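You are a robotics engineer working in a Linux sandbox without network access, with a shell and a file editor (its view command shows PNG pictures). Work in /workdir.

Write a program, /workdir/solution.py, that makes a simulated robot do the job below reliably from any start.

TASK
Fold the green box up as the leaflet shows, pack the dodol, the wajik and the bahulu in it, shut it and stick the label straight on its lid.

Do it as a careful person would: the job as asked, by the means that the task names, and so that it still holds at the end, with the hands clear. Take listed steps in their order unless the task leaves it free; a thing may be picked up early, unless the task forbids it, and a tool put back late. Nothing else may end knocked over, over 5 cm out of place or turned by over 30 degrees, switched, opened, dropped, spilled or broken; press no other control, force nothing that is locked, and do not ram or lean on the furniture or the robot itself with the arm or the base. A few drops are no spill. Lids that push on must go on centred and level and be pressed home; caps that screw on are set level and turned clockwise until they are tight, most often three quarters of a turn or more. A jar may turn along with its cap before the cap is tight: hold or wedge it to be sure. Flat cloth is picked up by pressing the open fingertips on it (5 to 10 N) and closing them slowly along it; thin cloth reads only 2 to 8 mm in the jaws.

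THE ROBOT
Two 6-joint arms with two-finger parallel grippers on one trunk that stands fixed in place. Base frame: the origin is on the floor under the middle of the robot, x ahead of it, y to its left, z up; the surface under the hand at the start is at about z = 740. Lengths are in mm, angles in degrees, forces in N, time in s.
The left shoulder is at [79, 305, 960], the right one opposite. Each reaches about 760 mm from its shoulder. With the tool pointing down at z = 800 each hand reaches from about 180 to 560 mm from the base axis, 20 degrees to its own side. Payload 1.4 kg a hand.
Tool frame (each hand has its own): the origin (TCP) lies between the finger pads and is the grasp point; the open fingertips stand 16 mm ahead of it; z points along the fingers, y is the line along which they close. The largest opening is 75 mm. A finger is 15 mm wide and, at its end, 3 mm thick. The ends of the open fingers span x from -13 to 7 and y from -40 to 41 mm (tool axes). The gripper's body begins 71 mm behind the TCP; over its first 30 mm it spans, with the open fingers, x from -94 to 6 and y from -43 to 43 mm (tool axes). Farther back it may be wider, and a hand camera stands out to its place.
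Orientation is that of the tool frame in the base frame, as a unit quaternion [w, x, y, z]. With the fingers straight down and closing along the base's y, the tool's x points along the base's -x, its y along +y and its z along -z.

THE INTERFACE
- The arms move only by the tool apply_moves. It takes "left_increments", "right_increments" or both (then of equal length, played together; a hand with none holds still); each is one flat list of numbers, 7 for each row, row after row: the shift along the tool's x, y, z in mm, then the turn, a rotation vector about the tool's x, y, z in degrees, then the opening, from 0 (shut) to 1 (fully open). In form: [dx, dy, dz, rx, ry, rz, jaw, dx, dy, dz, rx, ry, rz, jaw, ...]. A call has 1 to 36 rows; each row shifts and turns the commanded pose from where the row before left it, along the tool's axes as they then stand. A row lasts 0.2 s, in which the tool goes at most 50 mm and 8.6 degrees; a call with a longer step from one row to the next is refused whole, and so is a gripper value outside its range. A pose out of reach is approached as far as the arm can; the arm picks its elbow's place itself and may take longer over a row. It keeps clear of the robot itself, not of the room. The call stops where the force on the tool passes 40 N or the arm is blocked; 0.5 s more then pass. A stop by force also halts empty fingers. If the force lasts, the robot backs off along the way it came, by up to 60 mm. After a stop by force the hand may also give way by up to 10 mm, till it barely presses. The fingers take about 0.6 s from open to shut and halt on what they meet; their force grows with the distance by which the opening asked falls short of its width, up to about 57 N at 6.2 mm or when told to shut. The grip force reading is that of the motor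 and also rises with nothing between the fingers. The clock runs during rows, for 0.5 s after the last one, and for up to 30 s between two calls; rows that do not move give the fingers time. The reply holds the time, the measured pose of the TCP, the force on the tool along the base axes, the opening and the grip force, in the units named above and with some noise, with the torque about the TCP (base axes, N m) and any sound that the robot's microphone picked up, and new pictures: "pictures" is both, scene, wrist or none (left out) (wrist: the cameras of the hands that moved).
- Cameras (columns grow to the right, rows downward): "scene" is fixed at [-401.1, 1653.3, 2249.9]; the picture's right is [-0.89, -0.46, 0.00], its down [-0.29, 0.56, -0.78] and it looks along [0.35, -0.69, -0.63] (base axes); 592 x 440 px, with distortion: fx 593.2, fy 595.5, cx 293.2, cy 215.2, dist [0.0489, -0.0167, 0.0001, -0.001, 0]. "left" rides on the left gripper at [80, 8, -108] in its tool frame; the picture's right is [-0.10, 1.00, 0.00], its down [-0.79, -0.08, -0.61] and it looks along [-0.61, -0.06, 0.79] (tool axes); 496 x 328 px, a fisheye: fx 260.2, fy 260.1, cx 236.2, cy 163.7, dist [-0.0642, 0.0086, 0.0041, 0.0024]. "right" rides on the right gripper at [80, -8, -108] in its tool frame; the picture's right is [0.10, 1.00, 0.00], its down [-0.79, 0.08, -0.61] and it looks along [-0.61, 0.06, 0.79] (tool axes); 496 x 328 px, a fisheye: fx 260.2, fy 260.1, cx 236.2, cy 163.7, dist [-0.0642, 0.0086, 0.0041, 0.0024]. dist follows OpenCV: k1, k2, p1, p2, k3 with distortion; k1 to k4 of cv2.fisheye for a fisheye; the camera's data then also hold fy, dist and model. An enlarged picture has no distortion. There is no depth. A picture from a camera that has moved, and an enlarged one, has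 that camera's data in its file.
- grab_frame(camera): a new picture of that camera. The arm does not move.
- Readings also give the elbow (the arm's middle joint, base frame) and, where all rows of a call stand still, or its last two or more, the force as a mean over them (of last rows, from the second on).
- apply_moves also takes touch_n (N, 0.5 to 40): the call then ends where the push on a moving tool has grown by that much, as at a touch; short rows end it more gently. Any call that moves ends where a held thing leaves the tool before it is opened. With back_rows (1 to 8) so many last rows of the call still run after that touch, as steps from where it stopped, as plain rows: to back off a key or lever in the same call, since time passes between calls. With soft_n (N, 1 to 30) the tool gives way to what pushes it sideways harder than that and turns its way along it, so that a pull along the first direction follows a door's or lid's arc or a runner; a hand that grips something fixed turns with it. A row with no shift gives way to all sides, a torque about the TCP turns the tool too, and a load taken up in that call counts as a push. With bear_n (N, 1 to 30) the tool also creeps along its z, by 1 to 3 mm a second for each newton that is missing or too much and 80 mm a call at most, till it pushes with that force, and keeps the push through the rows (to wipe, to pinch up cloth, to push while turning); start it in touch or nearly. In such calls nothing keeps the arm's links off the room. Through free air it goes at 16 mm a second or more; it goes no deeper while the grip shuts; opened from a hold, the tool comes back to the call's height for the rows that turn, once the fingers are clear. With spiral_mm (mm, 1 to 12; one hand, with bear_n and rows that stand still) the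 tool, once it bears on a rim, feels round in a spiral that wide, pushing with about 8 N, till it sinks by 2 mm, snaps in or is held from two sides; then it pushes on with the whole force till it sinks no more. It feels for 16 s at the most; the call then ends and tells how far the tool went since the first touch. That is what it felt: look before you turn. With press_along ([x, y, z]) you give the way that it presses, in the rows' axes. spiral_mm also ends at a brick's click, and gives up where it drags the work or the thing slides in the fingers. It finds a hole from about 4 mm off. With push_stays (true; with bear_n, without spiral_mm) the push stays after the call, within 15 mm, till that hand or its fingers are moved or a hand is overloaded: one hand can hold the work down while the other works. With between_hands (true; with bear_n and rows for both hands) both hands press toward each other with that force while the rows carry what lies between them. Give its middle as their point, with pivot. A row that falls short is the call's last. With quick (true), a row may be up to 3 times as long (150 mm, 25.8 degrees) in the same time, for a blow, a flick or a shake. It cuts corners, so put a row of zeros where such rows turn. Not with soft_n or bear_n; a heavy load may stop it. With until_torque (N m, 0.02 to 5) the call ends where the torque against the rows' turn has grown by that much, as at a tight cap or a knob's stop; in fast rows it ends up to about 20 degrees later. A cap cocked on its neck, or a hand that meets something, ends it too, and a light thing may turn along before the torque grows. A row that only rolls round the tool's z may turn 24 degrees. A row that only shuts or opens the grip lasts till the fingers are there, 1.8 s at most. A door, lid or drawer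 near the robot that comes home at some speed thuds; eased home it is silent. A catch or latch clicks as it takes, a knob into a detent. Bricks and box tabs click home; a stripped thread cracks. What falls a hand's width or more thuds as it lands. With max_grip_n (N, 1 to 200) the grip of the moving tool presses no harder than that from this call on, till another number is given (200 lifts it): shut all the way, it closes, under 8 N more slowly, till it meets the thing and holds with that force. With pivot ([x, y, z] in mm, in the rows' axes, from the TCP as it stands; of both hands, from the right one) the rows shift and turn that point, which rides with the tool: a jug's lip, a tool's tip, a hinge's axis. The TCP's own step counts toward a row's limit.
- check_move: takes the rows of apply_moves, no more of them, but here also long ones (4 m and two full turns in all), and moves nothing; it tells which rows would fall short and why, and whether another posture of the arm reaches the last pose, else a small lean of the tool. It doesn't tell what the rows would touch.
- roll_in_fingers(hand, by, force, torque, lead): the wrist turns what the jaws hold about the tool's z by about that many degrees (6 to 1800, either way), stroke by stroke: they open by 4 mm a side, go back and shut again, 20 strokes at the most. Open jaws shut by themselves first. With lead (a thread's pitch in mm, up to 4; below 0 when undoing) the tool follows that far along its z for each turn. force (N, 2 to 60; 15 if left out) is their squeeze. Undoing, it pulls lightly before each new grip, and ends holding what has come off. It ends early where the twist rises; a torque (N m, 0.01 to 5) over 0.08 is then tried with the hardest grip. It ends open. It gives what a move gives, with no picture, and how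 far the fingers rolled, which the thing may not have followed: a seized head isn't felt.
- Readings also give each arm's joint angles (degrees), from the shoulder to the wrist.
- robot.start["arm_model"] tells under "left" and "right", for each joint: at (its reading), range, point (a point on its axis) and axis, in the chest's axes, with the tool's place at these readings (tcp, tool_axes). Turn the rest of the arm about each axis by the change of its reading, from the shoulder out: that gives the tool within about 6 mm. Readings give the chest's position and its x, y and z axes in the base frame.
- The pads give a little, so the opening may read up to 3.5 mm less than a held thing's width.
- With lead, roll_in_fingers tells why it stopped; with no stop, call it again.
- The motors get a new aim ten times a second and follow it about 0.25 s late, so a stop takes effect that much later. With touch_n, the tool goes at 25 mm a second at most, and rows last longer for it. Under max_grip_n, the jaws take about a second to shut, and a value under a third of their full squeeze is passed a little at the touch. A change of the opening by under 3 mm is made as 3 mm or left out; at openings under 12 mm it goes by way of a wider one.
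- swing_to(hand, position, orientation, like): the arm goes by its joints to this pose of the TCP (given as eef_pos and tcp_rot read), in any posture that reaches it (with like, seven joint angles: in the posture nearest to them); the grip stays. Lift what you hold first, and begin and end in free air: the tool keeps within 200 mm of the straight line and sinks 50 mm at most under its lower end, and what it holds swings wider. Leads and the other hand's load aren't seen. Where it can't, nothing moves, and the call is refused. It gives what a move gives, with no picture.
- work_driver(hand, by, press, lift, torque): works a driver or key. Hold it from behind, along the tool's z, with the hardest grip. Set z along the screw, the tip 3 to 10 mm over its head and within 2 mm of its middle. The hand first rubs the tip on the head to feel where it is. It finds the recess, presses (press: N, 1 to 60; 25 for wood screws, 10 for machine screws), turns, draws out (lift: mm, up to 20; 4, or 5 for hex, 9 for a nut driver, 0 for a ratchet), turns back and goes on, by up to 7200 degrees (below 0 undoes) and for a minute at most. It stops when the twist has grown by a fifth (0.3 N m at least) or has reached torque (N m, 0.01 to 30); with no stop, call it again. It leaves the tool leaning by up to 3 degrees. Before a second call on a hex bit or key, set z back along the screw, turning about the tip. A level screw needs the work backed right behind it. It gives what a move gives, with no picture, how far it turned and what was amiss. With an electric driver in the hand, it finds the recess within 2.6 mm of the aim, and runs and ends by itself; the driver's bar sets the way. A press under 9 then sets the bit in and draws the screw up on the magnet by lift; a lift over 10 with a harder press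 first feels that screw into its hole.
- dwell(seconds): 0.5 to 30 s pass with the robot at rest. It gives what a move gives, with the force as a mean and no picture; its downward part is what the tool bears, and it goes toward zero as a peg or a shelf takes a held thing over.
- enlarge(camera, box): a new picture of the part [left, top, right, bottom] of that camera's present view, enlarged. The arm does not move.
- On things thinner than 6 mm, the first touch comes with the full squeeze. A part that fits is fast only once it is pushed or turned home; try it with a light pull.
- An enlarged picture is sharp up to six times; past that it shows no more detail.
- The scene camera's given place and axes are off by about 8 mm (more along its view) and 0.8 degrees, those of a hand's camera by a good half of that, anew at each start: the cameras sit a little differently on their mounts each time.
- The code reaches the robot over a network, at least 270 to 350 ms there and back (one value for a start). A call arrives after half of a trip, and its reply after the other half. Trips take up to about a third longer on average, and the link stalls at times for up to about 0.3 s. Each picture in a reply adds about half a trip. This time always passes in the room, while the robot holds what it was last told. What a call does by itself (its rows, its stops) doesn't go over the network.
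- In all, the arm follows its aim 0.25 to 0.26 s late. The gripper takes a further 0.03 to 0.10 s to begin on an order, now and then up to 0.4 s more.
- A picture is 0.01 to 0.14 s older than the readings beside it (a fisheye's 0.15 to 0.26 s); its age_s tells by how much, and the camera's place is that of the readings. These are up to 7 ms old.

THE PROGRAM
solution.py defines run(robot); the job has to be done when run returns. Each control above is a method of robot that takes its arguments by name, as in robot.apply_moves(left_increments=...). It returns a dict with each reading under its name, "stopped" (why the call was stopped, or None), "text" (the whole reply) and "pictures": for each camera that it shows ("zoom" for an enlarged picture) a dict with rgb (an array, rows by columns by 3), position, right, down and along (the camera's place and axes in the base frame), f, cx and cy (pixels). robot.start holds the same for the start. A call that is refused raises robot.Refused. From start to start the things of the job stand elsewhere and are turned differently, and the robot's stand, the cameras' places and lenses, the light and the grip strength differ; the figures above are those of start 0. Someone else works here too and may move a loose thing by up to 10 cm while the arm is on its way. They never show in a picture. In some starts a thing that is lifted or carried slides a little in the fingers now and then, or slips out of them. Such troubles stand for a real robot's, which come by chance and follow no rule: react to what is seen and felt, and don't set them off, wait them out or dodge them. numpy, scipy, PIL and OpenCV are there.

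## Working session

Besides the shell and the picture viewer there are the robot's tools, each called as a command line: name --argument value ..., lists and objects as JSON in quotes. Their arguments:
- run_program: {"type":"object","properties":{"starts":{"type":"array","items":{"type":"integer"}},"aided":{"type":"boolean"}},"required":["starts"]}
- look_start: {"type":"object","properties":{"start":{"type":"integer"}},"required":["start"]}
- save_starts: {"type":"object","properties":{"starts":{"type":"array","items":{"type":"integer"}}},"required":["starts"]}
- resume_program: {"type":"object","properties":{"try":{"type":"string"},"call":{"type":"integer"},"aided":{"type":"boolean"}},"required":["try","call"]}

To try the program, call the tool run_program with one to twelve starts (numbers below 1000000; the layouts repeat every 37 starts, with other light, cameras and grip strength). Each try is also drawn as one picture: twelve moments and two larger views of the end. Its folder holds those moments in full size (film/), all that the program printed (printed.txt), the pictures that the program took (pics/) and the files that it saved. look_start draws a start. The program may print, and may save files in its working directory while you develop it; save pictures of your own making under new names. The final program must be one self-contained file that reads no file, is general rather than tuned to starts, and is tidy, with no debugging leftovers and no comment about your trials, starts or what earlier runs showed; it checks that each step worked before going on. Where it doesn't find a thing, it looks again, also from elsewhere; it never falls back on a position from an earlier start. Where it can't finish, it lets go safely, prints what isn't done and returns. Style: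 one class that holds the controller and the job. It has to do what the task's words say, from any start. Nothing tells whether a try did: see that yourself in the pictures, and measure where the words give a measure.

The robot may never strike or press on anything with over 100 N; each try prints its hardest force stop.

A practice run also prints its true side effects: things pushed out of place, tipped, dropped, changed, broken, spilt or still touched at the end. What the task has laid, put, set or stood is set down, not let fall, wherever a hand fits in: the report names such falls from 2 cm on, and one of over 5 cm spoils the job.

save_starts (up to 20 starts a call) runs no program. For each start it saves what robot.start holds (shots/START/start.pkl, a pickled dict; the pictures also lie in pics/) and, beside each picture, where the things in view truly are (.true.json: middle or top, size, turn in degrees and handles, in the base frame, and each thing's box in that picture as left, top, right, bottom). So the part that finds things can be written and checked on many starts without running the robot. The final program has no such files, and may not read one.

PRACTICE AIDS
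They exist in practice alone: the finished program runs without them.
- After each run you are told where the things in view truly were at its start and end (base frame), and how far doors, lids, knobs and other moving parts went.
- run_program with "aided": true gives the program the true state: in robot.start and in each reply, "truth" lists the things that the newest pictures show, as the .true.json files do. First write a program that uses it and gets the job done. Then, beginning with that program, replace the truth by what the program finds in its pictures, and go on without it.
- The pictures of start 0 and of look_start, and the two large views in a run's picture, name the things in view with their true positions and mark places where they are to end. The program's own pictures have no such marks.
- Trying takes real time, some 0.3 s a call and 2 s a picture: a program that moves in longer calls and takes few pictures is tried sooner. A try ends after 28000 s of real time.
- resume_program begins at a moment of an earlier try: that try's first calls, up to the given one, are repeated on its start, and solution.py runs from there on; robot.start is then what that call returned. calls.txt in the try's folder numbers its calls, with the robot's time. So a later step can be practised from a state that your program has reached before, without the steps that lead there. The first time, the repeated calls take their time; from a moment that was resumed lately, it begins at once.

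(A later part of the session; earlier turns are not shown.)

```bash
cd /workdir; cat ex/res.py smoke.py dry.py dr.sh st.sh | cut -c1-240; ls runs/027_start21/*.pkl | tail -6; tail -22 runs/027_start21/out.txt | cut -c1-160
```

```text
def resumed(robot, path):
    state, start, truth, n = pickle.load(open(path, 'rb'))
    p = Dev.__new__(Dev); p.__dict__.update(state); p.robot = Spy(robot); p.robot.start, p.robot.n = start, n; p.robot.truth = {**truth, **p.robot.truth}
    return p
"""smoke.py ckfile : runs solution.py against an ideal fake robot (exceptions only)"""
import sys, os, pickle, numpy as np
from scipy.spatial.transform import Rotation as R
state, start, truth, n = pickle.load(open(sys.argv[1], 'rb')); N = sys.argv[1].split('start')[1].split('/')[0]
os.makedirs(f'/workdir/sim/out/smoke_start{N}', exist_ok=True); os.chdir(f'/workdir/sim/out/smoke_start{N}')
class Fake:
    Refused = RuntimeError
    def __init__(s): s.r = dict(state['reply']); s.r['pictures'] = {**start['pictures'], 'zoom': start['pictures']['scene']}; s.start = s.r; s.r['stopped'] = None
    def apply_moves(s, **k):
        s.r = dict(s.r)
        for h in ('left', 'right'):
            rows = np.reshape(k.get(h + '_increments', []), (-1, 7)); w, x, y, z = s.r[h + '_tcp_rot']; q = R.from_quat([x, y, z, w]); p = np.array(s.r[h + '_eef_pos'])
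            for row in rows:
                assert 0 <= row[6] <= 1; p = p + q.apply(row[:3]); q = q * R.from_rotvec(row[3:6], degrees=True); s.r[h + '_grip_width'] = max(2, row[6] * 75)
            s.r[h + '_eef_pos'] = p; s.r[h + '_tcp_rot'] = q.as_quat()[[3, 0, 1, 2]]
        s.r['t'] += 1; return s.r
    def __getattr__(s, k): return lambda **kw: s.r
G = {}; exec(open('/workdir/solution.py').read(), G); G['run'](Fake()); print(open('out.txt').read()[-int(sys.argv[2]) if len(sys.argv) > 2 else -1500:])
import glob, pickle, sys, time, os, json, re, traceback
os.environ['OPENBLAS_NUM_THREADS']='1'
exec(''.join(open(f).read() for f in sorted(glob.glob('/workdir/src/[0-8]*.py'))))
np.set_printoptions(precision=0, suppress=True, linewidth=200)
EDGE={9:144,22:224,21:189,8:193,19:223}
class Dry(Packer):
    """Kinematics only."""
    def send(s, orders, **o): s.clock += .2*max(map(len,orders.values()))+.9
    def wait(s, t): s.clock += t
    def joints(s, h): return s.arms[h].q if hasattr(s.arms[h],'q') else Packer.joints(s,h)
    def width(s, h): return 46 if s.arms[h].load else max(s.arms[h].jaw, 2)
    def settle(s,*a,**k): s.clock += 1.5
    def adjust(s): pass
    def shoot(s, h): s.clock += .6; return SimpleNamespace(hand=h,q=s.arms[h].q,found={k:v[1] for k,v in s.things.items()})
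    def look(s,*a,**k): return None
    def slipped(s,*a): return 0*Z
    def seek(s, name): s.clock += 5; return
    def seek_label(s): s.clock += 5
    def await_jaws(s, h): s.clock += 1
    def view_inside(s): s.clock += 5
    def persist(s, lack, f, n):
        if 'dodol' in lack or 'not shut' in lack: pickle.dump(s.__dict__|dict(get_bearings=None), open(f'/workdir/sim/out/dry{s.n}_{lack.split()[1]}.pkl','wb'))
        if lack.split()[1] == STOP: raise Snag('stop')
        if s.skip and s.skip not in lack: return
        s.skip=None; Packer.persist(s, lack, f, n)
    def label_on_lid(s, m): return shift(m) if s.log[-1].startswith('lay') else None
    def begin(s, job):
        t=job.step.title
        s.log.append('>%d,%d,%d'%tuple(np.r_[job.way[-1,:2,3],heading(job.way[-1])]) if hasattr(job,'way') else re.sub(r' from.*','',t).replace('left ','l').replace('right ','r').replace('lever ','L').replace('fold ','F').replace('push ','P
        Packer.begin(s, job); s.ok=True
    def nudge(s, job):
        Packer.nudge(s, job); s.log.append('nudge')
    def recover(s, e):
        if sum(x[0]=='!' for x in s.log)>6: raise RuntimeError('stuck')
        s.log.append('!'+str(e).split()[-1]); s.ok=False; Packer.recover(s,e)
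    def inspect(s, h, after, *more):
        s.clock += 3
        if s.ok:
            s.angles.update(after)
            if s.log[-1]=='liftlid': s.angles['tuck']=28
            if any('outer' in k and v>85 for k,v in after.items()): s.angles.update({k:90 for k in s.angles if 'ear' in k and k.split()[0] in list(after)[0]},front=88,back=87)
            if len(s.log)>1 and s.log[-1]=='makeroom':
                for k,v in s.packed.items(): s.packed[k]=planar(np.sign(v[0,3])*54,3,0,3)
            if 'ear' not in s.log[-1] and s.log[-1][0] in '>F': s.box_places.append(s.box_places[-1]+s.random.normal(0,1,3)*(6,6,2))
        s.ok=False
def load(n, seed=0):
    st=pickle.load(open(f'/workdir/shots/{n}/start.pkl','rb')); p=Dry(SimpleNamespace(start=st)); p.log=[]; p.clock=95; p.ok=False; p.random=np.random.default_rng(seed)
    T={t['name']:t for f in glob.glob(f'/workdir/shots/{n}/pics/*.true.json') for t in json.load(open(f))['things']}
    p.box_places=[np.r_[T['green box']['centre'][:2],T['green box']['yaw']]]
    for i,k in enumerate(SWEETS): t=T.get(k,dict(centre=[300+110*i,480],yaw=40*i)); p.note(k,planar(*t['centre'][:2],t['yaw']))
    t=T.get('label',dict(centre=[400,-380],yaw=-90)); L=planar(*t['centre'][:2],t['yaw']); p.note('label',L@shift(0,0,75)); p.note('feeder',L@shift(0,44,0))
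    floor=carry(p.box,np.c_[p.panels['floor'].outline,np.zeros(4)])[:,0].min()
    p.table_edge=EDGE.get(n,min(floor-25,260,min(v[1][0,3] for v in p.things.values())-60))
    p.note_leaflet()
    p.get_bearings=lambda:None; p.T=T; p.n=n; p.skip=None
    return p
def again(n, stage):
    p=Dry.__new__(Dry); p.__dict__.update(pickle.load(open(f'/workdir/sim/out/dry{n}_{stage}.pkl','rb'))); p.get_bearings=lambda:None; p.skip=stage; p.log=[]; p.clock=0; p.note_leaflet(); return p
FROM, STOP = (sys.argv[2:]+['-','-'])[:2]
def print(*a, **k): p.log.append(' '.join(map(str,a))) if 'again' not in a[0] else 0
if __name__=='__main__':
  for n in eval(sys.argv[1]):
    p=load(n%37,n) if FROM=='-' else again(n,FROM); t=time.time(); b=p.box_places[0]
    try: p.work()
    except RuntimeError: p.log.append(str({k:round(v) for k,v in p.angles.items() if v})+str(p.box_places[-1]))
    except Exception: p.log.append(traceback.format_exc()[-400:])
    sys.stdout.write(f"{n} {b} edge {p.table_edge:.0f} | {len(p.log)} steps {sum(x[0]=='>' for x in p.log)} slides {p.clock:.0f}s cpu {time.time()-t:.0f} | {re.sub(r'(( [^ ]+){1,4}?)\1{2,}',r'\1 ...',' '+' '.join(p.log))}\n"); sys.stdout.fl
#!/bin/bash
# dr.sh "starts" from stop
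cd /workdir; python3 -c "print(*$1,sep='\n')" | xargs -P2 -I{} timeout ${T:-240} python3 dry.py "[{}]" $2 $3 > v/dry.txt 2>&1; sort -n v/dry.txt
#!/bin/bash
# st.sh start steps: a short stand-in run of solution.py
cd /workdir; cp solution.py /tmp/keep.py; echo "STEPS = ${2:-3}" >> solution.py; timeout 400 python3 sim/go.py $1; cp /tmp/keep.py solution.py
grep -v '  look' sim/out/run_start$1/out.txt | cut -c1-150 | tail -${3:-6}
runs/027_start21/ck5_call79.pkl
runs/027_start21/ck6_call86.pkl
runs/027_start21/ck7_call95.pkl
runs/027_start21/ck8_call105.pkl
runs/027_start21/ck9_call114.pkl
runs/027_start21/log.pkl
[226] pinch t=643.3 | l tip[-75.7 -55.7  24.9] err[ -3.3  -1.8 -10.5] F[0. 0. 5.] w2.1 B297,27,741,-151,0 bw=83.9 fw=90.7 lbe=74.2 lfe=-1.1 liw=22.5 llw=0.8 l=0
[228] leave t=649.0 | l tip[-74.5 -55.8  71. ] err[-2.5 -1.7 -8.3] F[ 0.8 -1.3 -0.3] w34.2 B389,-8,741,-152,0 bw=82.9 fw=83.8 lbe=74.2 lfe=-1.1 llw=0.8 low=0.6 
  look left [230] hits 269 0.65 misfit 0 place [ 394.7  -12.4 -152.8] NEW front=90(84)~1.0 0.5s
  look left [232] hits 172 0.61 misfit 2 place [ 395.   -11.7 -152.9]  front=84(84)~0.7 0.3s
steps 20 fold
=== push left front ear by left t=653.9 cost -70 along [-3.   3.8 -8.8] box [ 395.   -11.7 -152.9] 
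  look left [234] hits 157 0.81 misfit 2 place [ 395.2  -11.4 -152.8]   0.1s
SNAG the right hand has no free way
  look left [238] hits 146 0.80 misfit 2 place [ 395.7  -11.1 -152.6] NEW lfe=-3(-1)~0.9 0.2s
steps 21 fold
=== push left front ear by left t=674.2 cost -70 along [-3.   3.7 -8.8] box [ 395.7  -11.1 -152.6] 
  look left [240] hits 155 0.81 misfit 1 place [ 396.2  -10.9 -152.5]   0.2s
SNAG the right hand has no free way
  look left [243] hits 151 0.82 misfit 1 place [ 396.3  -10.4 -152.6] NEW lfe=-3(-1)~0.7 0.2s
steps 22 fold
=== push left front ear by left t=691.9 cost -70 along [-1.   1.9 -9.8] box [ 396.3  -10.4 -152.6] 
  look left [245] hits 164 0.78 misfit 1 place [ 396.7  -10.3 -152.7]   0.1s
SNAG the right hand has no free way
  look left [248] hits 158 0.81 misfit 1 place [ 397.6  -10.6 -152.6] NEW lfe=-3(-1)~0.5 0.2s
steps 23 fold
END Over()
[248] end t=710.0 B389,-8,741,-152,0 bw=82.9 lbe=74.2 lfe=-1.1 liw=22.5 llw=0.8 low=0.6 l=0.7 tf=3.4
```

```bash
cd /workdir; cat > ckl.py <<'E'
import sys,glob
_a=sys.argv; sys.argv=_a[:1]
exec(open('/workdir/dry.py').read().split("if __name__")[0]); sys.argv=_a
def ck(run,k):
    global p
    state,start,truth,n=pickle.load(open(glob.glob(f'/workdir/runs/{run}/ck{k}_call*.pkl')[0],'rb'))
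    p=Dry.__new__(Dry); p.__dict__.update(state); p.robot=SimpleNamespace(start=start); p.log=[]; p.clock=0; p.ok=False; p.n=0; p.skip=None; p.truth=truth
    return p
E
cat > /tmp/t1.py <<'E'
exec(open('/workdir/ckl.py').read())
p=ck('027_start21',21)
st=p.push_step('left front ear',126,10)
for i in range(2):
    job=p.arrange(st,p.box); h=job.holder.hand
    p.approach(job)
    above=p.box@job.holder.step.goals[job.holder.index,0]
    print=__import__('builtins').print
    print(job.hand,'holder',h,carry(inv(p.box),above[:3,3]),above[:3,2]*10,'q now',p.arms[h].q,'to',p.motor_angles(h,above), 'at',p.arms[h].goal[:3,3],'other',p.arms[job.hand].goal[:3,3],p.arms[job.hand].q)
    a=p.arms[h]; other=p.stance(job.hand)
    for q in (a.q,p.motor_angles(h,above)[0],p.motor_angles(h,shift(0,0,50)@above)[0],p.motor_angles(h,shift(0,0,120)@above)[0]):
        b=p.body(h,q,45); print('  room',p.room(b),'apart',p.apart(b,other),'gap',p.gap(b[1],p.box_slabs()))
    print(p.route(h,above,45) is not None)
E
timeout 200 python3 /tmp/t1.py
```

```text
left holder right [120.  14.  43.] [  0.   0. -10.] q now [15. 56. 47. 89. 67. 18.] to (array([ 46.,  32., 107.,  41.,  90., -12.]), np.float64(46.61428995539713)) at [ 432. -119.  889.] other [466. 131. 822.] [16. 37. 89. 44. 86. 48.]
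  room 52.82117601478535 apart 171.05807403396173 gap 11.331681100162944
  room 72.54581504440345 apart 29.711911001734848 gap 12.739839850984993
  room 82.6429813625262 apart 50.35641277337835 gap 19.8106469501504
  room 95.7108510041756 apart 69.99730573706529 gap 29.858373842665586
False
left holder right [120.  14.  43.] [  0.   0. -10.] q now [15. 56. 47. 89. 67. 18.] to (array([ 46.,  32., 107.,  41.,  90., -12.]), np.float64(46.61428995539713)) at [ 432. -119.  889.] other [466. 131. 822.] [16. 37. 89. 44. 86. 48.]
  room 52.82117601478535 apart 171.05807403396173 gap 11.331681100162944
  room 72.54581504440345 apart 29.711911001734848 gap 12.739839850984993
  room 82.6429813625262 apart 50.35641277337835 gap 19.8106469501504
  room 95.7108510041756 apart 69.99730573706529 gap 29.858373842665586
False
```

```bash
cd /workdir; ls runs/027_start3/film; head -30 runs/027_start3/out.txt | grep -E 'edge|thing'; python3 blk.py runs/027_start3 'slide by front by right t=(340|358|376)' 'fw|lfe|rfe|riw|liw|rlw|llw|bw' | cut -c1-200
```

```text
00_0s.png
01_24s.png
02_67s.png
03_101s.png
04_153s.png
05_214s.png
06_308s.png
07_394s.png
08_552s.png
09_694s.png
10_907s.png
11_961s.png
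edge 285.28200387056177 offset [-3.1 -1.2] -1.0850096208663222 t 100.9
   thing wajik far 632 at [650.5 355.3] 98 off [  3.1 -16. ] -4.7
   thing label far 999 at [ 420.8 -333.6] -128 off [4.6 1.1] -0.2
   thing feeder far 999 at [ 452.2 -358.4] -128 off [ 5.9 -1.9] -0.2
   thing bahulu far 376 at [394.3 318.1] 152 off [ 1.  -2.6] -0.5
   thing dodol far 300 at [594.7 227.9] 44 off [ 0.2 -0.7] -0.1
=== slide by front by right t=340 cost -33 along [ 0 0 -10] box [429 -68 46] to [449 -48 46]
[135] pinch t=349 | r tip[-81 -43 3] err[-36 10 -30] F[3 -1 8] w1 B429,-53,742,46,0 fw=87 lfe=-1.0
[137] leave t=354 | r tip[-84 -46 13] err[-38 7 -45] F[-0 0 -0] w34 B437,-43,742,45,0 fw=85 lfe=-1.0
look right [139] [431 -53 44] NEW front=83(85)~12 0.3s
=== slide by front by right t=358 cost -33 along [ 0 0 -10] box [431 -54 44] to [451 -54 44]
look right [143] [426 -48 42] NEW 0.1s
[144] pinch t=366 | r tip[-110 -47 2] err[-38 6 -31] F[1 -0 7] w2 B429,-37,742,43,0 fw=88.2
[146] leave t=371 | r tip[-111 -45 16] err[-40 8 -41] F[1 -0 -0] w34 B432,-36,742,44,0 fw=84 lfe=-0.9
look right [148] [428 -45 43] NEW front=85(84)~12 0.3s
=== slide by front by right t=376 cost -33 along [ 0 0 -10] box [427 -45 43] to [413 -79 -52]
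[154] pinch t=386 | r tip[-111 -45 2] err[-39 7 -32] F[1 0 7] w2 B429,-33,742,43,0 fw=88 rfe=-1.0
[156] leave t=396 | r tip[-73 -91 26] err[-1 -37 -30] F[-0 0 -0] w34 B412,-117,742,-48,0 fw=84 lfe=1 llw=1 rfe=-1.0
look right [158] [405 -126 -49] NEW front=85(85)~0 0.5s
```

```bash
cd /workdir; grep -h -A3 "out of reach" runs/02[67]_*/out.txt | cut -c1-330 | head -24; grep -h STOPPED runs/02[67]_*/out.txt | sed -e 's/[0-9.]\+/N/g' -e 's/left hand\|right hand/H/' | sort | uniq -c | cut -c1-300
```

```text
   STOPPED left hand out of reach, approached as far as the arm can row 6 (row 6: the arm would meet the robot's body; short by 4.0 mm and 2.0 degrees)
SNAG the arm stopped: left hand out of reach, approached as far as the arm canrow 6 (row 6: the arm would meet the robot's body; short by 4.0 mm and 2.0 degrees)
  look left [111] hits 201 0.86 misfit 2 place [367.7  21.3 -86.9] NEW front=21(21)~0.8 ri=50(54)~2.7 0.2s
steps 9 fold
=== fold front from 70 to 105 by right t=236.9 cost -30 along [ 0.   3.4 -9.4] box [367.7  21.3 -86.9] 
--
   STOPPED right hand out of reach, approached as far as the arm can row 22 (row 22: the arm would meet the robot's body; short by 18.0 mm and 0.0 degrees)
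SNAG the arm stopped: right hand out of reach, approached as far as the arm canrow 22 (row 22: the arm would meet the robot's body; short by 18.0 mm and 0.0 degrees)
  look right [124] hits 300 0.84 misfit 1 place [448.4  46.6 132.6] NEW tuck=18(19)~1.1 0.2s
steps 10 fold
=== lever right inner by left t=330.4 cost -9 along [-0.5 -1.4 -9.9] box [448.4  46.6 132.6] 
--
   STOPPED left hand out of reach, approached as far as the arm can row 6 (row 6: the arm would meet the robot's body; short by 23.0 mm and 4.0 degrees)
SNAG the arm stopped: left hand out of reach, approached as far as the arm canrow 6 (row 6: the arm would meet the robot's body; short by 23.0 mm and 4.0 degrees)
  look left [135] hits 162 0.90 misfit 2 place [441.   48.8 133.9] NEW ri=-2(0)~1.3 0.1s
steps 11 fold
=== fold tuck from 70 to 105 by right t=351.4 cost -10 along [ 2.6 -3.3 -9.1] box [441.   48.8 133.9] 
--
   STOPPED right hand out of reach, approached as far as the arm can row 1 (row 1: the arm would meet the other arm; short by 6.0 mm and 2.0 degrees)
SNAG the arm stopped: right hand out of reach, approached as far as the arm canrow 1 (row 1: the arm would meet the other arm; short by 6.0 mm and 2.0 degrees)
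  look right [294] hits 217 0.66 misfit 2 place [ 295.8  155.4 -144.4] NEW front=33(105)~1.2 back=17(16)~0.9 lid=-3(-1)~1.1 tuck=71(58)~1.5 rfe=-1(7)~1.9 1.3s
   INSPECT True {'front': (33, 105), 'tuck': (71, 58)}
  look right [295] hits 222 0.80 misfit 2 place [ 295.6  155.9 -144.4] NEW  0.1s
--
      5    STOPPED H out of reach, approached as far as the arm can row N (row N: the arm would meet the other arm; short by N mm and N degrees)
      5    STOPPED H out of reach, approached as far as the arm can row N (row N: the arm would meet the robot's body; short by N mm and N degrees)
     17    STOPPED stopped in row N (H): the arm was blocked (hand on something outside); the commanded pose is now the measured one
     25    STOPPED stopped in row N (H): the arm was blocked; the commanded pose is now the measured one
     17    STOPPED stopped in row N (H): the force on the tool passed its limit at N N (the readings are from after the stop); the commanded pose is now the measured one
    142    STOPPED stopped in row N (H): the held thing left the tool; the commanded pose is now the measured one
```

```bash
cd /workdir; cp -r src src_027; grep -n "resync\|await_jaws\|robot\.[a-z_]*(" src/*.py | cut -c1-170; cat src/50_pack.py
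```

```text
src/10_arm.py:20:            self.resync(h)
src/10_arm.py:129:    def resync(self, h):
src/10_arm.py:214:            self.reply = self.robot.apply_moves(**{h + "_increments": np.ravel(r).tolist() for h, r in rows.items()}, **options)
src/10_arm.py:223:                    self.resync(h)
src/10_arm.py:226:    def await_jaws(self, h):
src/10_arm.py:230:            self.reply = self.robot.apply_moves(**{h + "_increments": [0] * 7})
src/10_arm.py:235:        self.reply = self.robot.dwell(seconds=seconds)
src/20_vision.py:88:        self.reply = {**self.reply, **self.robot.grab_frame(camera=h)}
src/30_plan.py:187:                    self.resync(h)
src/40_fold.py:106:            self.await_jaws(job.hand)
src/50_pack.py:50:        self.await_jaws(h)

    # ---------------------------------------------------------------- packing

    @staticmethod
    def sweet_grips():
        """The poses of a hand on a sweet, and their costs."""
        lean, offset = choices(GRIP_LEANS, GRIP_OFFSETS)
        return placed(spin(Z, 90) @ spin(Y, 180 + lean), np.c_[0 * lean, offset, 3 + 0 * lean],
                      np.c_[6.3 * np.sign(lean), 0 * lean, 0 * lean]), abs(lean) / 4 + abs(offset) / 3

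    def sweet_step(self, title, name, places, costs, jaws, grips=None):
        """A hand comes down to a sweet at one of some places (box frame), changes its opening and goes up again."""
        poses, grip_costs = self.sweet_grips()
        k, grip = choices(range(len(places)), range(len(poses)) if grips is None else grips)
        goals = places[k] @ poses[grip]
        lifts = ((0, -36, 92), (0, -4, 72), (0, -2, 24)) if title == "put" else ((0, 0, 55), (0, 0, 24))
        ways = [to(shift(lift) @ goals, step=20) for lift in lifts]
        step = self.step(f"{title} the {name}", self.put, costs[k] + grip_costs[grip], (name, *self.packed),
                         above=[dict(ways[0], jaw=jaws[0])], near=ways[1:], down=[to(goals, step=8)],
                         jaw=[to(jaw=jaws[1], rows=2)], up=[dict(way) for way in ways[::-1]])
        step.grips, step.name, step.places, step.down = grip, name, places[k], goals
        return step

    def takes(self, name, grips=None, askew=False):
        """The jobs that take a sweet off the table, the best first. Askew, the fingers turn it as they close."""
        yaw, roll = choices((0, 16, -16, 32, -32), (0, 9, -9)) if askew else np.zeros((2, 1))
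        turns = pose(spin(Z, yaw) @ spin(Y, roll), np.outer(abs(roll) / 2.6, Z))
        places = inv(self.box) @ self.things[name][1] @ np.vstack([turns, pose(spin(Z, 180)) @ turns])
        step = self.sweet_step("take", name, places, np.tile(abs(yaw) / 2 + abs(roll), 2), (OPEN if askew else 68, SWEET[0]), grips)
        return sorted((job for h in HANDS for job in self.variants(step, h, self.box, 0, 60)), key=lambda job: job.cost)

    def take(self, job):
        """Takes a sweet with a light grip, after a last look at it from above."""
        h, name = job.hand, job.step.name
        planned = self.things[name][1]
        self.approach(job)
        view = self.shoot(h)
        seen = view.found.get(name)
        if seen is None and self.sweet_at(view, name, carry(planned, np.outer((-34, -27, 27, 34), Y) + SWEET * Z)).sum() > 1:
            seen = planned
        if seen is None or norm(seen[:3, 3] - planned[:3, 3]) > 20:
            raise Snag(f"the {name} is not where it was")
        turn = wrap(2 * (heading(seen) - heading(planned))) / 2
        job.place = planar(*seen[:2, 3], heading(planned) + turn) @ inv(planned) @ self.box
        for phase in ("near", "down"):
            self.play(job, phase)
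            self.settle(h)
        self.arms[h].load = 40
        self.play(job, "jaw", max_grip_n=SWEET_GRIP)
        self.await_jaws(h)
        self.note(name, None)
        self.check_grip(h, name)
        self.play(job, "up")
        self.check_grip(h, name)

    def nudge_step(self, name, side, end):
        """Shut fingers push a sweet's long side, in the middle or at one end, to where it is easier to take."""
        place, shoulder = self.things[name][1], self.arms["left"].points[0]
        shares = np.array([0, 0.25, 0.5, 0.75, 1])
        moves = swing(-17 * end * Y, Z, 60 * side * end * shares) if end else shift(np.outer(shares, -70 * side * X))
        start, after = (carry(inv(place @ move), shoulder)[:2] for move in moves[[0, -1]])
        turns, tilts = uprights((20, 36, 50, 58))
        turns = spin(Z, np.degrees(np.arctan2(start[1], start[0]))) @ turns
        balls, radii = carry(pose(turns, 8 * Z), self.fingers[:, :3]), self.fingers[:, 3]
        out = SWEET[0] / 2 + np.where(balls[..., 2] - radii < SWEET[2], radii - side * balls[..., 0], 0).max(1).clip(max=13)
        goals = inv(self.box) @ place @ pose(turns, carry(moves, np.c_[side * out, 29 * end + 0 * out, 8 + 0 * out]))
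        clear = shift((inv(self.box) @ place)[:3, 0] * side * 7) @ goals[0]
        costs = tilts / 12 + out / 8 + max(norm(after) - 560, 260 - norm(after), 0) / 2 + abs(unit(after)[0]) * (8 if norm(after) < 625 else -12)
        step = self.step("push the " + name, self.nudge, costs, (name,), above=[to(shift(0, 0, 40) @ clear, jaw=0)], near=[to(clear, step=12)],
                         push=[to(goal, step=9) for goal in goals], leave=[to(shift(0, 0, 50) @ goals[-1])])
        step.name, step.aim = name, place @ moves[-1]
        return step if norm(after) < max(norm(start), 610) else None

    def free_sweet(self, name):
        """Pushes a sweet that can't be taken as it lies, or moves the box away from it."""
        steps = [self.nudge_step(name, side, end) for side in (1, -1) for end in (1, 0, -1)]
        jobs = [self.arrange(step, self.box) for step in steps if step]
        if any(jobs):
            return self.nudge(min(filter(None, jobs), key=lambda job: job.step.costs[job.hand][job.index]))
        self.obstacles[name] = block(self.things[name][1], np.array([170, 170, 200]))
        self.advance([(0, self.spread_step(0))], move=True)

    def nudge(self, job):
        self.approach(job)
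        self.play(job, "near", max_grip_n=200)
        self.settle(job.hand)
        self.play(job, "push")
        self.note(job.step.name, job.step.aim)
        self.play(job, "leave")

    def check_grip(self, h, name):
        if not SWEET[0] - 8 < self.width(h) < SWEET[0] + 5:
            self.arms[h].load = 0
            raise Snag(f"the {name} is not in the fingers")

    def sweet_at(self, view, name, points):
        """Whether a view shows a sweet's wrapper at each of some points."""
        return sample(np.float32(self.wrappers(view)[name]), project(view.camera, carry(inv(self.eye(view)), points)), 0) > 0.5

    def slipped(self, job, view):
        """How far the sweet has slid along itself in the fingers, from where its nearer end is seen."""
        h, step = job.hand, job.step
        sweet = self.where(h) @ inv(step.down[job.index]) @ step.places[job.index]
        way = np.sign(carry(inv(sweet), self.eye(view)[:3, 3])[1])
        offs = np.arange(-18.0, 19)
        height = SWEET[2] * (abs(carry(inv(sweet), self.eye(view)[:3, 3])[1]) < SWEET[1] / 2)
        seen = self.sweet_at(view, step.name, carry(sweet, np.outer(way * (SWEET[1] / 2 + offs), Y) + height * Z))
        return sweet[:3, 1] * way * (offs[seen].max() + 0.5 if seen.any() else 0)

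    def put(self, job):
        """Sets down the sweet that a hand carries."""
        h, a = job.hand, self.arms[job.hand]
        self.begin(job)
        self.check_grip(h, job.step.name)
        job.place = shift(-self.slipped(job, self.shoot(h)) * (1, 1, 0)) @ job.place
        self.play(job, "near")
        self.settle(h)
        self.check_grip(h, job.step.name)
        self.play(job, "down")
        self.move({h: to(force=-1.5 * Z, rows=2)})
        self.note(job.step.name, job.place @ job.step.places[job.index] @ shift(0, 0, -job.step.places[job.index, 2, 3]))
        a.load = 0
        self.play(job, "jaw")
        self.play(job, "up")

    def put_step(self, name, places, costs, takes=None):
        """The step that sets a sweet down at one of some places: with any grip, or with those by which it can be taken."""
        grips = takes and sorted({job.step.grips[job.index] for job in takes})
        step = self.sweet_step("put", name, np.vstack([places, places @ pose(spin(Z, 180))]), np.tile(costs, 2), (SWEET[0], SWEET[0] + 9), grips)
        for h in HANDS if takes else ():
            step.gaps[h][~np.isin(step.grips, [job.step.grips[job.index] for job in takes if job.hand == h])] = -1
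        return step

    def free_spots(self, grips):
        """Poses (box frame) on the free table at which the left hand can take a sweet with one of some grips, and their costs."""
        x, y, yaw = choices(np.arange(self.table_edge + 80, 540, 40), range(100, 520, 40), range(0, 360, 24))
        places = planar(x, y, yaw)
        blocks = [*self.obstacles.values(), *self.box_slabs().values(), block(self.box, np.array([200, 110, 3]))]
        room = np.min([box_distance(carry(inv(frame), places[:, :3, 3] + 30 * Z), low - 200 * Z, high) for frame, low, high in blocks], 0)
        q, spare = self.motor_angles("left", places[:, None] @ self.sweet_grips()[0][grips])
        k = np.flatnonzero((room > 55) & (spare.max(1) > 8))
        k = k[self.room(self.body("left", q[k, spare[k].argmax(1)], OPEN)) > 8]
        costs = self.random.uniform(0, 8, len(k)) - np.minimum(room[k], 130) / 4 - np.minimum(spare[k].max(1), 20) / 2
        best = np.argsort(costs)[:24]
        return inv(self.box) @ places[k[best]], costs[best]

    def shift_sweet(self, take, put, grips):
        """Takes a sweet and sets it down. If that fails with it still held, sets it down on the table."""
        try:
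            self.take(take)
            put.step.run(put)
        except Snag as snag:
            if self.arms[take.hand].load:
                with suppress(Snag):
                    self.check_grip(take.hand, take.step.name)
            self.recover(snag)
            self.inspect(take.hand, {})
            for step in (put.step, self.put_step(take.step.name, *self.free_spots(grips), [take])) * 2:
                step.gaps[take.hand][step.grips != take.step.grips[take.index]], step.gaps[OTHER[take.hand]][:] = -1, -1
                job = self.arms[take.hand].load and self.arrange(step, self.box)
                with suppress(Snag):
                    job and self.put(job)

    def spread_step(self, x):
        """Shut fingers go down between the sweets and open, to make room for one more."""
        y, flip, lean = choices((4, -4, -12), (1, -1), (0, 14, -14, 24, -24, 32, -32))
        goals = placed(spin(Z, 90 * flip) @ spin(Y, 180 + lean), np.c_[x + 0 * y, y, 8 + 0 * y],
                       np.c_[6.3 * np.sign(lean) - 4, 0 * y, 0 * y])
        return self.step("make room", self.play_all, abs(lean) / 4 + abs(y - 4), tuple(SWEETS), above=[to(shift(0, -24, 80) @ goals, jaw=OPEN)],
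                         near=[to(jaw=0, rows=3), to(shift(0, -4, 60) @ goals), to(shift(0, 0, 22) @ goals, step=25)], down=[to(goals, step=8)],
                         spread=[to(jaw=jaw, rows=2) for jaw in (20, 32, 44, 56)] 
                         + [to(jaw=40, rows=2), to(shift(0, -4, 60) @ goals), to(shift(0, -24, 80) @ goals)])

    def play_all(self, job):
        self.begin(job)
        for phase in list(job.step.phases)[1:]:
            self.play(job, phase, max_grip_n=200)
            if phase == "near":
                self.settle(job.hand)

    def pack(self, name):
        """One try at bringing a sweet into the box, or a step toward it. Tells whether it was there already."""
        if name in self.packed:
            return True
        if self.packed:
            self.view_inside()
        xs = np.arange(-34.0, 35)
        ends = [carry(spot, np.outer((-42, 0, 42), Y))[:, 0] for other, spot in self.packed.items() if other != name]
        room = np.min([abs(xs[:, None] - end).min(1) - SWEET[0] / 2 for end in ends] or [99 - xs], 0)
        x, room = xs[room.argmax()], room.max()
        if 6 < room < 30 and self.failures.get("make room", 0) < 3:
            self.advance([(0, self.spread_step(x))])
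            return
        self.seek(name)
        if name in self.packed:
            return
        slot = planar(x, 2, 0, 2 * HALF_CARD + SWEET[2] * (room < 26))[None]
        step = self.put_step(name, slot, np.zeros(1))
        grips = np.unique(step.grips[step.gaps["left"] >= min(step.gaps["left"].max(), 1)])
        takes = self.takes(name, grips)
        step = takes and self.put_step(name, slot, np.zeros(1), takes)
        put = step and self.arrange(step, self.box)
        if takes and not put:
            return self.advance([(0, step)], move=True)
        if not put:
            takes = self.takes(name) or self.takes(name, askew=True)
            put = takes and self.arrange(self.put_step(name, *self.free_spots(grips), takes[:12]), self.box)
        if not put:
            return self.free_sweet(name)
        take = next(job for job in takes if job.hand == put.hand and job.step.grips[job.index] == put.step.grips[put.index])
        self.shift_sweet(take, put, grips)
        self.seek(name)

    # ---------------------------------------------------------------- shutting

    def squeeze_step(self, name, handle, yaw, peak):
        """One finger sweeps a flap of the upright lid round and squeezes it toward the lid, which the other finger backs.

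        The other hand steadies the lid by another of its flaps.
        """
        panel, rest, lid = self.panels[name], self.angles[name], self.folded()["lid"]
        spots, leans = ((0, 24, -24, 48, -48), (0, 14, -14, 28, -28)) if name == "tuck" else ((178 * panel.axis[1],), (40, 30, 48, 55, 20))
        spot, flip, lean = choices(spots, (1, -1), leans)
        x, costs = panel.axis * flip[:, None], abs(lean - leans[0]) / 5
        lean = lean * np.where(x[:, 1] > 0.5, -1, 1)
        turns = spin(panel.axis, -yaw) @ aimed(-panel.way * cos(lean[:, None]) + x * sin(lean[:, None]), x)
        after = self.set_by(rest, peak, FLAP_TIME)

        def at(a, share=1.0, clear=0, back=0, radius=44, **more):
            frame, wide = self.folded({name: a})[name], max(a, 90)
            jaw = radius * max(sin(wide) / cos(yaw), sin(wide + yaw)) + 3 + (peak - wide) / 10
            tip = np.c_[-6.3 * np.sign(lean), np.sign(turns[:, 2, 1]) * (jaw / 2 + 2.7 * max(cos(a), 0)), 0 * flip]
            point = carry(frame, (panel.hinge + radius * panel.way + panel.axis * spot[:, None]) * (1, 1, 0) - clear * Z)
            force = frame[:3, 2] * (1, a < 100, 1) * share * self.moment(name, a if share == 1 else peak) / radius
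            return to(placed(lid[:3, :3] @ turns, point, tip) @ shift(0, 0, -back), jaw=jaw, at=tip, force=force, angles={name: a}, **more)

        angles = [a for a in (15, 30, 45, 60, 75, 90, 105, 120, 134) if rest + 6 < a < peak - 6]
        step = self.step(
            f"bend {name} at {yaw} by {handle}", self.push, costs, (name, "lid"), True,
            above=[at(rest, 0, 15, 65)], over=[at(rest, 0, 15)] + [at(a, rows=1 + (a > 100)) for a in (rest, *angles, peak)],
            leave=[at(136, 0.7, radius=34, rows=3), at(112, 0.3, radius=36, rows=3), at(after, 0, radius=38, rows=2),
                   at(after - 6, 0, 8, radius=38), at(after - 6, 0, 8, 60)])
        step.holds, step.after, step.disturbs = dict(over=FLAP_TIME), {name: after}, ["lid", handle]
        spots, depth = ((10, -10, 35, -35, 58, -58), 38) if handle == "tuck" else ((160 * self.panels[handle].axis[1],), 20)
        ways, _, costs = self.pinch_ways(handle, spots, (0, 14, -14, 28, -28, 42, -42, 55, -55), self.angles[handle], depth, True)
        step.holders, step.hold = self.step("hold", None, costs, (handle,), above=ways[:1], on=[dict(ways[1], angles={name: 125})]), 1.0
        return step

    def shut_step(self, tilt):
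        """The front finger pushes the tuck down, both squeeze it to the lid, swing the lid over and steer the tuck in."""
        spot, flip, lean = choices((0, 24, -24, 48, -48), (1, -1), (0, 14, -14, 28, -28))
        x, costs = X * flip[:, None], abs(lean) / 4 + abs(spot) / 8 + abs(tilt) / 3
        upright = aimed(-Z * cos(lean[:, None]) + x * sin(lean[:, None]), x)
        start, rest = self.angles["lid"], self.angles["tuck"]

        def at(lid, tuck, point, finger, jaw, force, **more):
            tip = np.c_[-6.3 * np.sign(lean), finger * np.sign(upright[:, 1, 1]) * jaw / 2, 0 * lean]
            return to(placed(turn(lid) @ upright, point + X * spot[:, None], tip), jaw=jaw, at=tip, force=force,
                      angles={"lid": lid, "tuck": tuck}, **more)

        def turn(lid):
            return spin(X, tilt + np.interp(lid, (46, 67, 70), (0, 13, 0)))

        def on_tuck(tuck, up=0):
            lid = max(start, np.interp(tuck - rest, (0, 18), (0, 14)))
            frames = self.folded({"lid": lid, "tuck": tuck})
            point = carry(frames["tuck"], (self.panels["tuck"].hinge + 44 * Y) * Y)
            way = unit(carry(frames["lid"], self.panels["lid"].hinge) - point)
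            return at(lid, tuck, point + up * Z, -1, OPEN, way * self.moment("tuck", tuck) / 44)

        def on_lid(lid, tuck=None, clear=0, up=0, press=0.6, **more):
            frames, across = self.folded({"lid": lid, "tuck": tuck or 90}), turn(lid) @ Y
            corner, normal = carry(frames["lid"], self.panels["tuck"].hinge * Y + HALF_CARD * Y), frames["tuck"][:3, 2]
            rear = corner - np.interp(lid, (14, 44, 70, 90), (36, 42, 42, 22)) * frames["lid"][:3, 1]
            jaw = min((rear - corner) @ normal / (across @ normal), OPEN) if tuck else OPEN
            return at(lid, tuck or 90, rear + across * clear + Z * up, 1, jaw, frames["lid"][:3, 2] * press, **more)

        first = max(start, 14)
        step = self.step(
            "shut the lid", self.shut, costs, ("lid", "tuck"), above=[on_tuck(rest, 55)], near=[on_tuck(rest, 12)],
            over=[on_tuck(tuck) for tuck in np.linspace(rest, max(rest, 130 - first), 4)],
            tuck=[on_lid(min(first, 46), tuck - max(first - 30, 0), 2, rows=3) for tuck in (126, 140, 152)],
            down=[on_lid(lid, max(178 - lid, 150), 2, rows=2) for lid in (25, 36, 46, 53, 60, 67) if lid > min(first, 46)],
            home=[on_lid(70, 110, rows=2), on_lid(72, rows=3), on_lid(82, rows=2), on_lid(90, press=3, rows=2), on_lid(90, press=14, rows=3), to(rows=2)],
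            leave=[on_lid(90, press=0, rows=2), on_lid(90, None, 0, 60, 0)])
        step.after, step.disturbs, step.mishaps = {"lid": 90}, ["tuck"], [{"lid": angle} for angle in (15, 30, 46, 60, 76)]
        return step

    def shut(self, job):
        self.begin(job)
        for phase in ("near", "over", "tuck", "down", "home", "leave"):
            self.play(job, phase, max_grip_n=200)
            if phase in ("near", "tuck"):
                self.settle(job.hand)

    def press_step(self, title, points, force):
        """Shut fingertips press straight down on some points, one after the other."""
        turns, tilts = uprights()
        ways = []
        for point in points:
            ways += [to(pose(turns, point + 9 * Z), force=0 * Z, rows=2), to(pose(turns, point), force=-2 * Z),
                     to(force=-force * Z, rows=2), to(rows=2), to(pose(turns, point + 9 * Z), force=0 * Z, rows=2)]
        return self.step(title, self.play_all, tilts / 3, tuple(self.panels), above=[to(pose(turns, points[0] + 70 * Z), jaw=OPEN)],
                         near=[to(jaw=0, rows=3), to(pose(turns, points[0] + 15 * Z))], press=ways,
                         leave=[to(pose(turns, points[-1] + 70 * Z))])

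    def shut_lid(self):
        """One try at shutting the lid, at a place where it can then be labelled. Tells whether it was shut already."""
        a = self.angles
        if a["lid"] > 86:
            return True
        steps = []
        if a["lid"] < 20:
            steps = [(abs(yaw) / 10, self.squeeze_step(side + " wing", "tuck", yaw, 151))
                     for side in HANDS if a[side + " wing"] < 81 for yaw in (0, 18, -18)]
            steps = steps or [(abs(yaw) / 10, self.squeeze_step("tuck", side + " wing", yaw, 153))
                              for side in HANDS if a["tuck"] < 70 for yaw in (0, 15, -15)]
        if a["lid"] > 64 and not self.failures.get("press the lid home"):
            steps = [(0, self.press_step("press the lid home", [LID - 40 * Y + x * X for x in (0, 55, -55)], 15))]
            steps[0][1].after = {"lid": 90}
        if not steps:
            steps, lay = [(0, self.shut_step(tilt)) for tilt in (0, -5)], self.lay_step(self.peels())
            for _, step in steps:
                step.needs = [lay]
            self.failures.pop("press the lid home", 0)
        self.advance(steps)

    # ---------------------------------------------------------------- labelling

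    @staticmethod
    def label_grips(places):
        """Poses of a hand that holds the end of a label at some places; their slopes, and which finger is below."""
        k, slope, flip = choices(range(len(places)), (45, 35, 55, 65), (1, -1))
        turns = aimed(Y * cos(slope[:, None]) - Z * sin(slope[:, None]), X * flip[:, None])
        return places[k], pose(turns, -LABEL_GRIP * Y), slope, flip

    def peel_step(self):
        """A hand pinches the end of the label that stands out from the feeder, and draws the label off."""
        places, grips, slopes, flips = self.label_grips((inv(self.box) @ self.things["label"][1])[None])
        step = self.step("peel the label", self.peel, abs(slopes - 40) / 2, ("label", "feeder"),
                         above=[to(places @ grips @ shift(0, 0, -60), jaw=44)], near=[to(places @ grips @ shift(0, 0, -25))],
                         on=[to(places @ grips)], pinch=[to(jaw=22, rows=2), to(places @ grips @ shift(0, 0, -1), jaw=0, rows=4)],
                         off=[to(places @ shift(0, -back, up) @ grips, step=6) for back, up in ((6, 8), (18, 30), (30, 85))])
        step.flips = flips
        return step

    def peels(self):
        step = self.peel_step()
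        return sorted((job for h in HANDS for job in self.variants(step, h, self.box, 0, 8)), key=lambda job: job.cost)

    def peel(self, job):
        h = job.hand
        self.approach(job)
        for phase in ("near", "on"):
            self.play(job, phase)
            self.settle(h)
        self.play(job, "pinch", max_grip_n=200)
        self.play(job, "off")

    def lay_step(self, peels, middle=LID):
        """The label's free end is set on the lid and the rest lowered after it; the other hand holds it while the fingers leave."""
        places, grips, slopes, flips = self.label_grips(planar(*middle[:2], np.array([0, 180]), middle[2]))
        free = LABEL[1] / 2 + LABEL_GRIP

        def at(angle, up=0, back=0, jaw=0, **more):
            lifts = np.c_[0 * slopes, LABEL_DRAG + free * (1 - cos(angle)) - back + jaw / 2 * sin(slopes),
                          free * sin(angle) + up + (3 + jaw / 2) * cos(slopes)]
            return to(places @ shift(lifts) @ grips, jaw=jaw, **more)

        step = self.step("lay the label", self.lay, abs(slopes - 45) / 2, tuple(self.panels), True,
                         above=[at(slopes, 40, angles={"lid": 90, "tuck": 90})], near=[at(slopes, 12)],
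                         down=[at(slopes * share, step=6) for share in (1, 0.75, 0.5, 0.25, 0)] + [to(force=-2 * Z, rows=2)],
                         leave=[at(0 * slopes, 1, 0, 20, force=0 * Z, rows=3), at(0 * slopes, 3, 34, 20, step=5), at(0 * slopes, 60, 50, 20)])
        step.spots, step.hold = [middle + (x, y, 0) for x in (0, 16, -16) for y in (-32, -22, 22, 32)], 7.0
        step.held_from = -4
        for h in HANDS:
            step.gaps[h][~np.isin(flips, [job.step.flips[job.index] for job in peels if job.hand == h])] = -1
        step.flips = flips
        return step

    def lay(self, job):
        self.begin(job)
        self.play(job, "near")
        self.settle(job.hand)
        self.play(job, "down")
        with suppress(Snag):
            self.hold(job)
        self.play(job, "leave")
        self.end(job)

    def label_on_lid(self, middle=LID):
        """The label's pose in the box frame, if it is seen lying on the lid."""
        view = self.view_of("right", self.box @ shift(middle), np.r_[LABEL * 1.5, 0], (190, 260))
        if view and self.look("right", view):
            place = self.spot_label(view, carry(self.box, middle), 45, True)
            return None if place is None else inv(self.box) @ place
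        return None

    def stick_label(self, middle=LID):
        """One try at taking the label to the lid and rubbing it on. Tells whether it is there."""
        self.seek_label()
        peels = self.peels()
        lay = self.arrange(self.lay_step(peels, middle), self.box)
        if not lay:
            raise Snag("the label can't be brought to the lid")
        self.peel(next(job for job in peels if job.hand == lay.hand and job.step.flips[job.index] == lay.step.flips[lay.index]))
        self.lay(lay)
        place = self.label_on_lid(middle)
        if place is not None:
            spots = carry(place, [(x, y, 0) for x, y in ((0, 0), (-19, 29), (19, 29), (19, 0), (19, -29), (-19, -29), (-19, 0))])
            self.advance([(0, self.press_step("press the label on", spots, 7))])
        return place is not None
```

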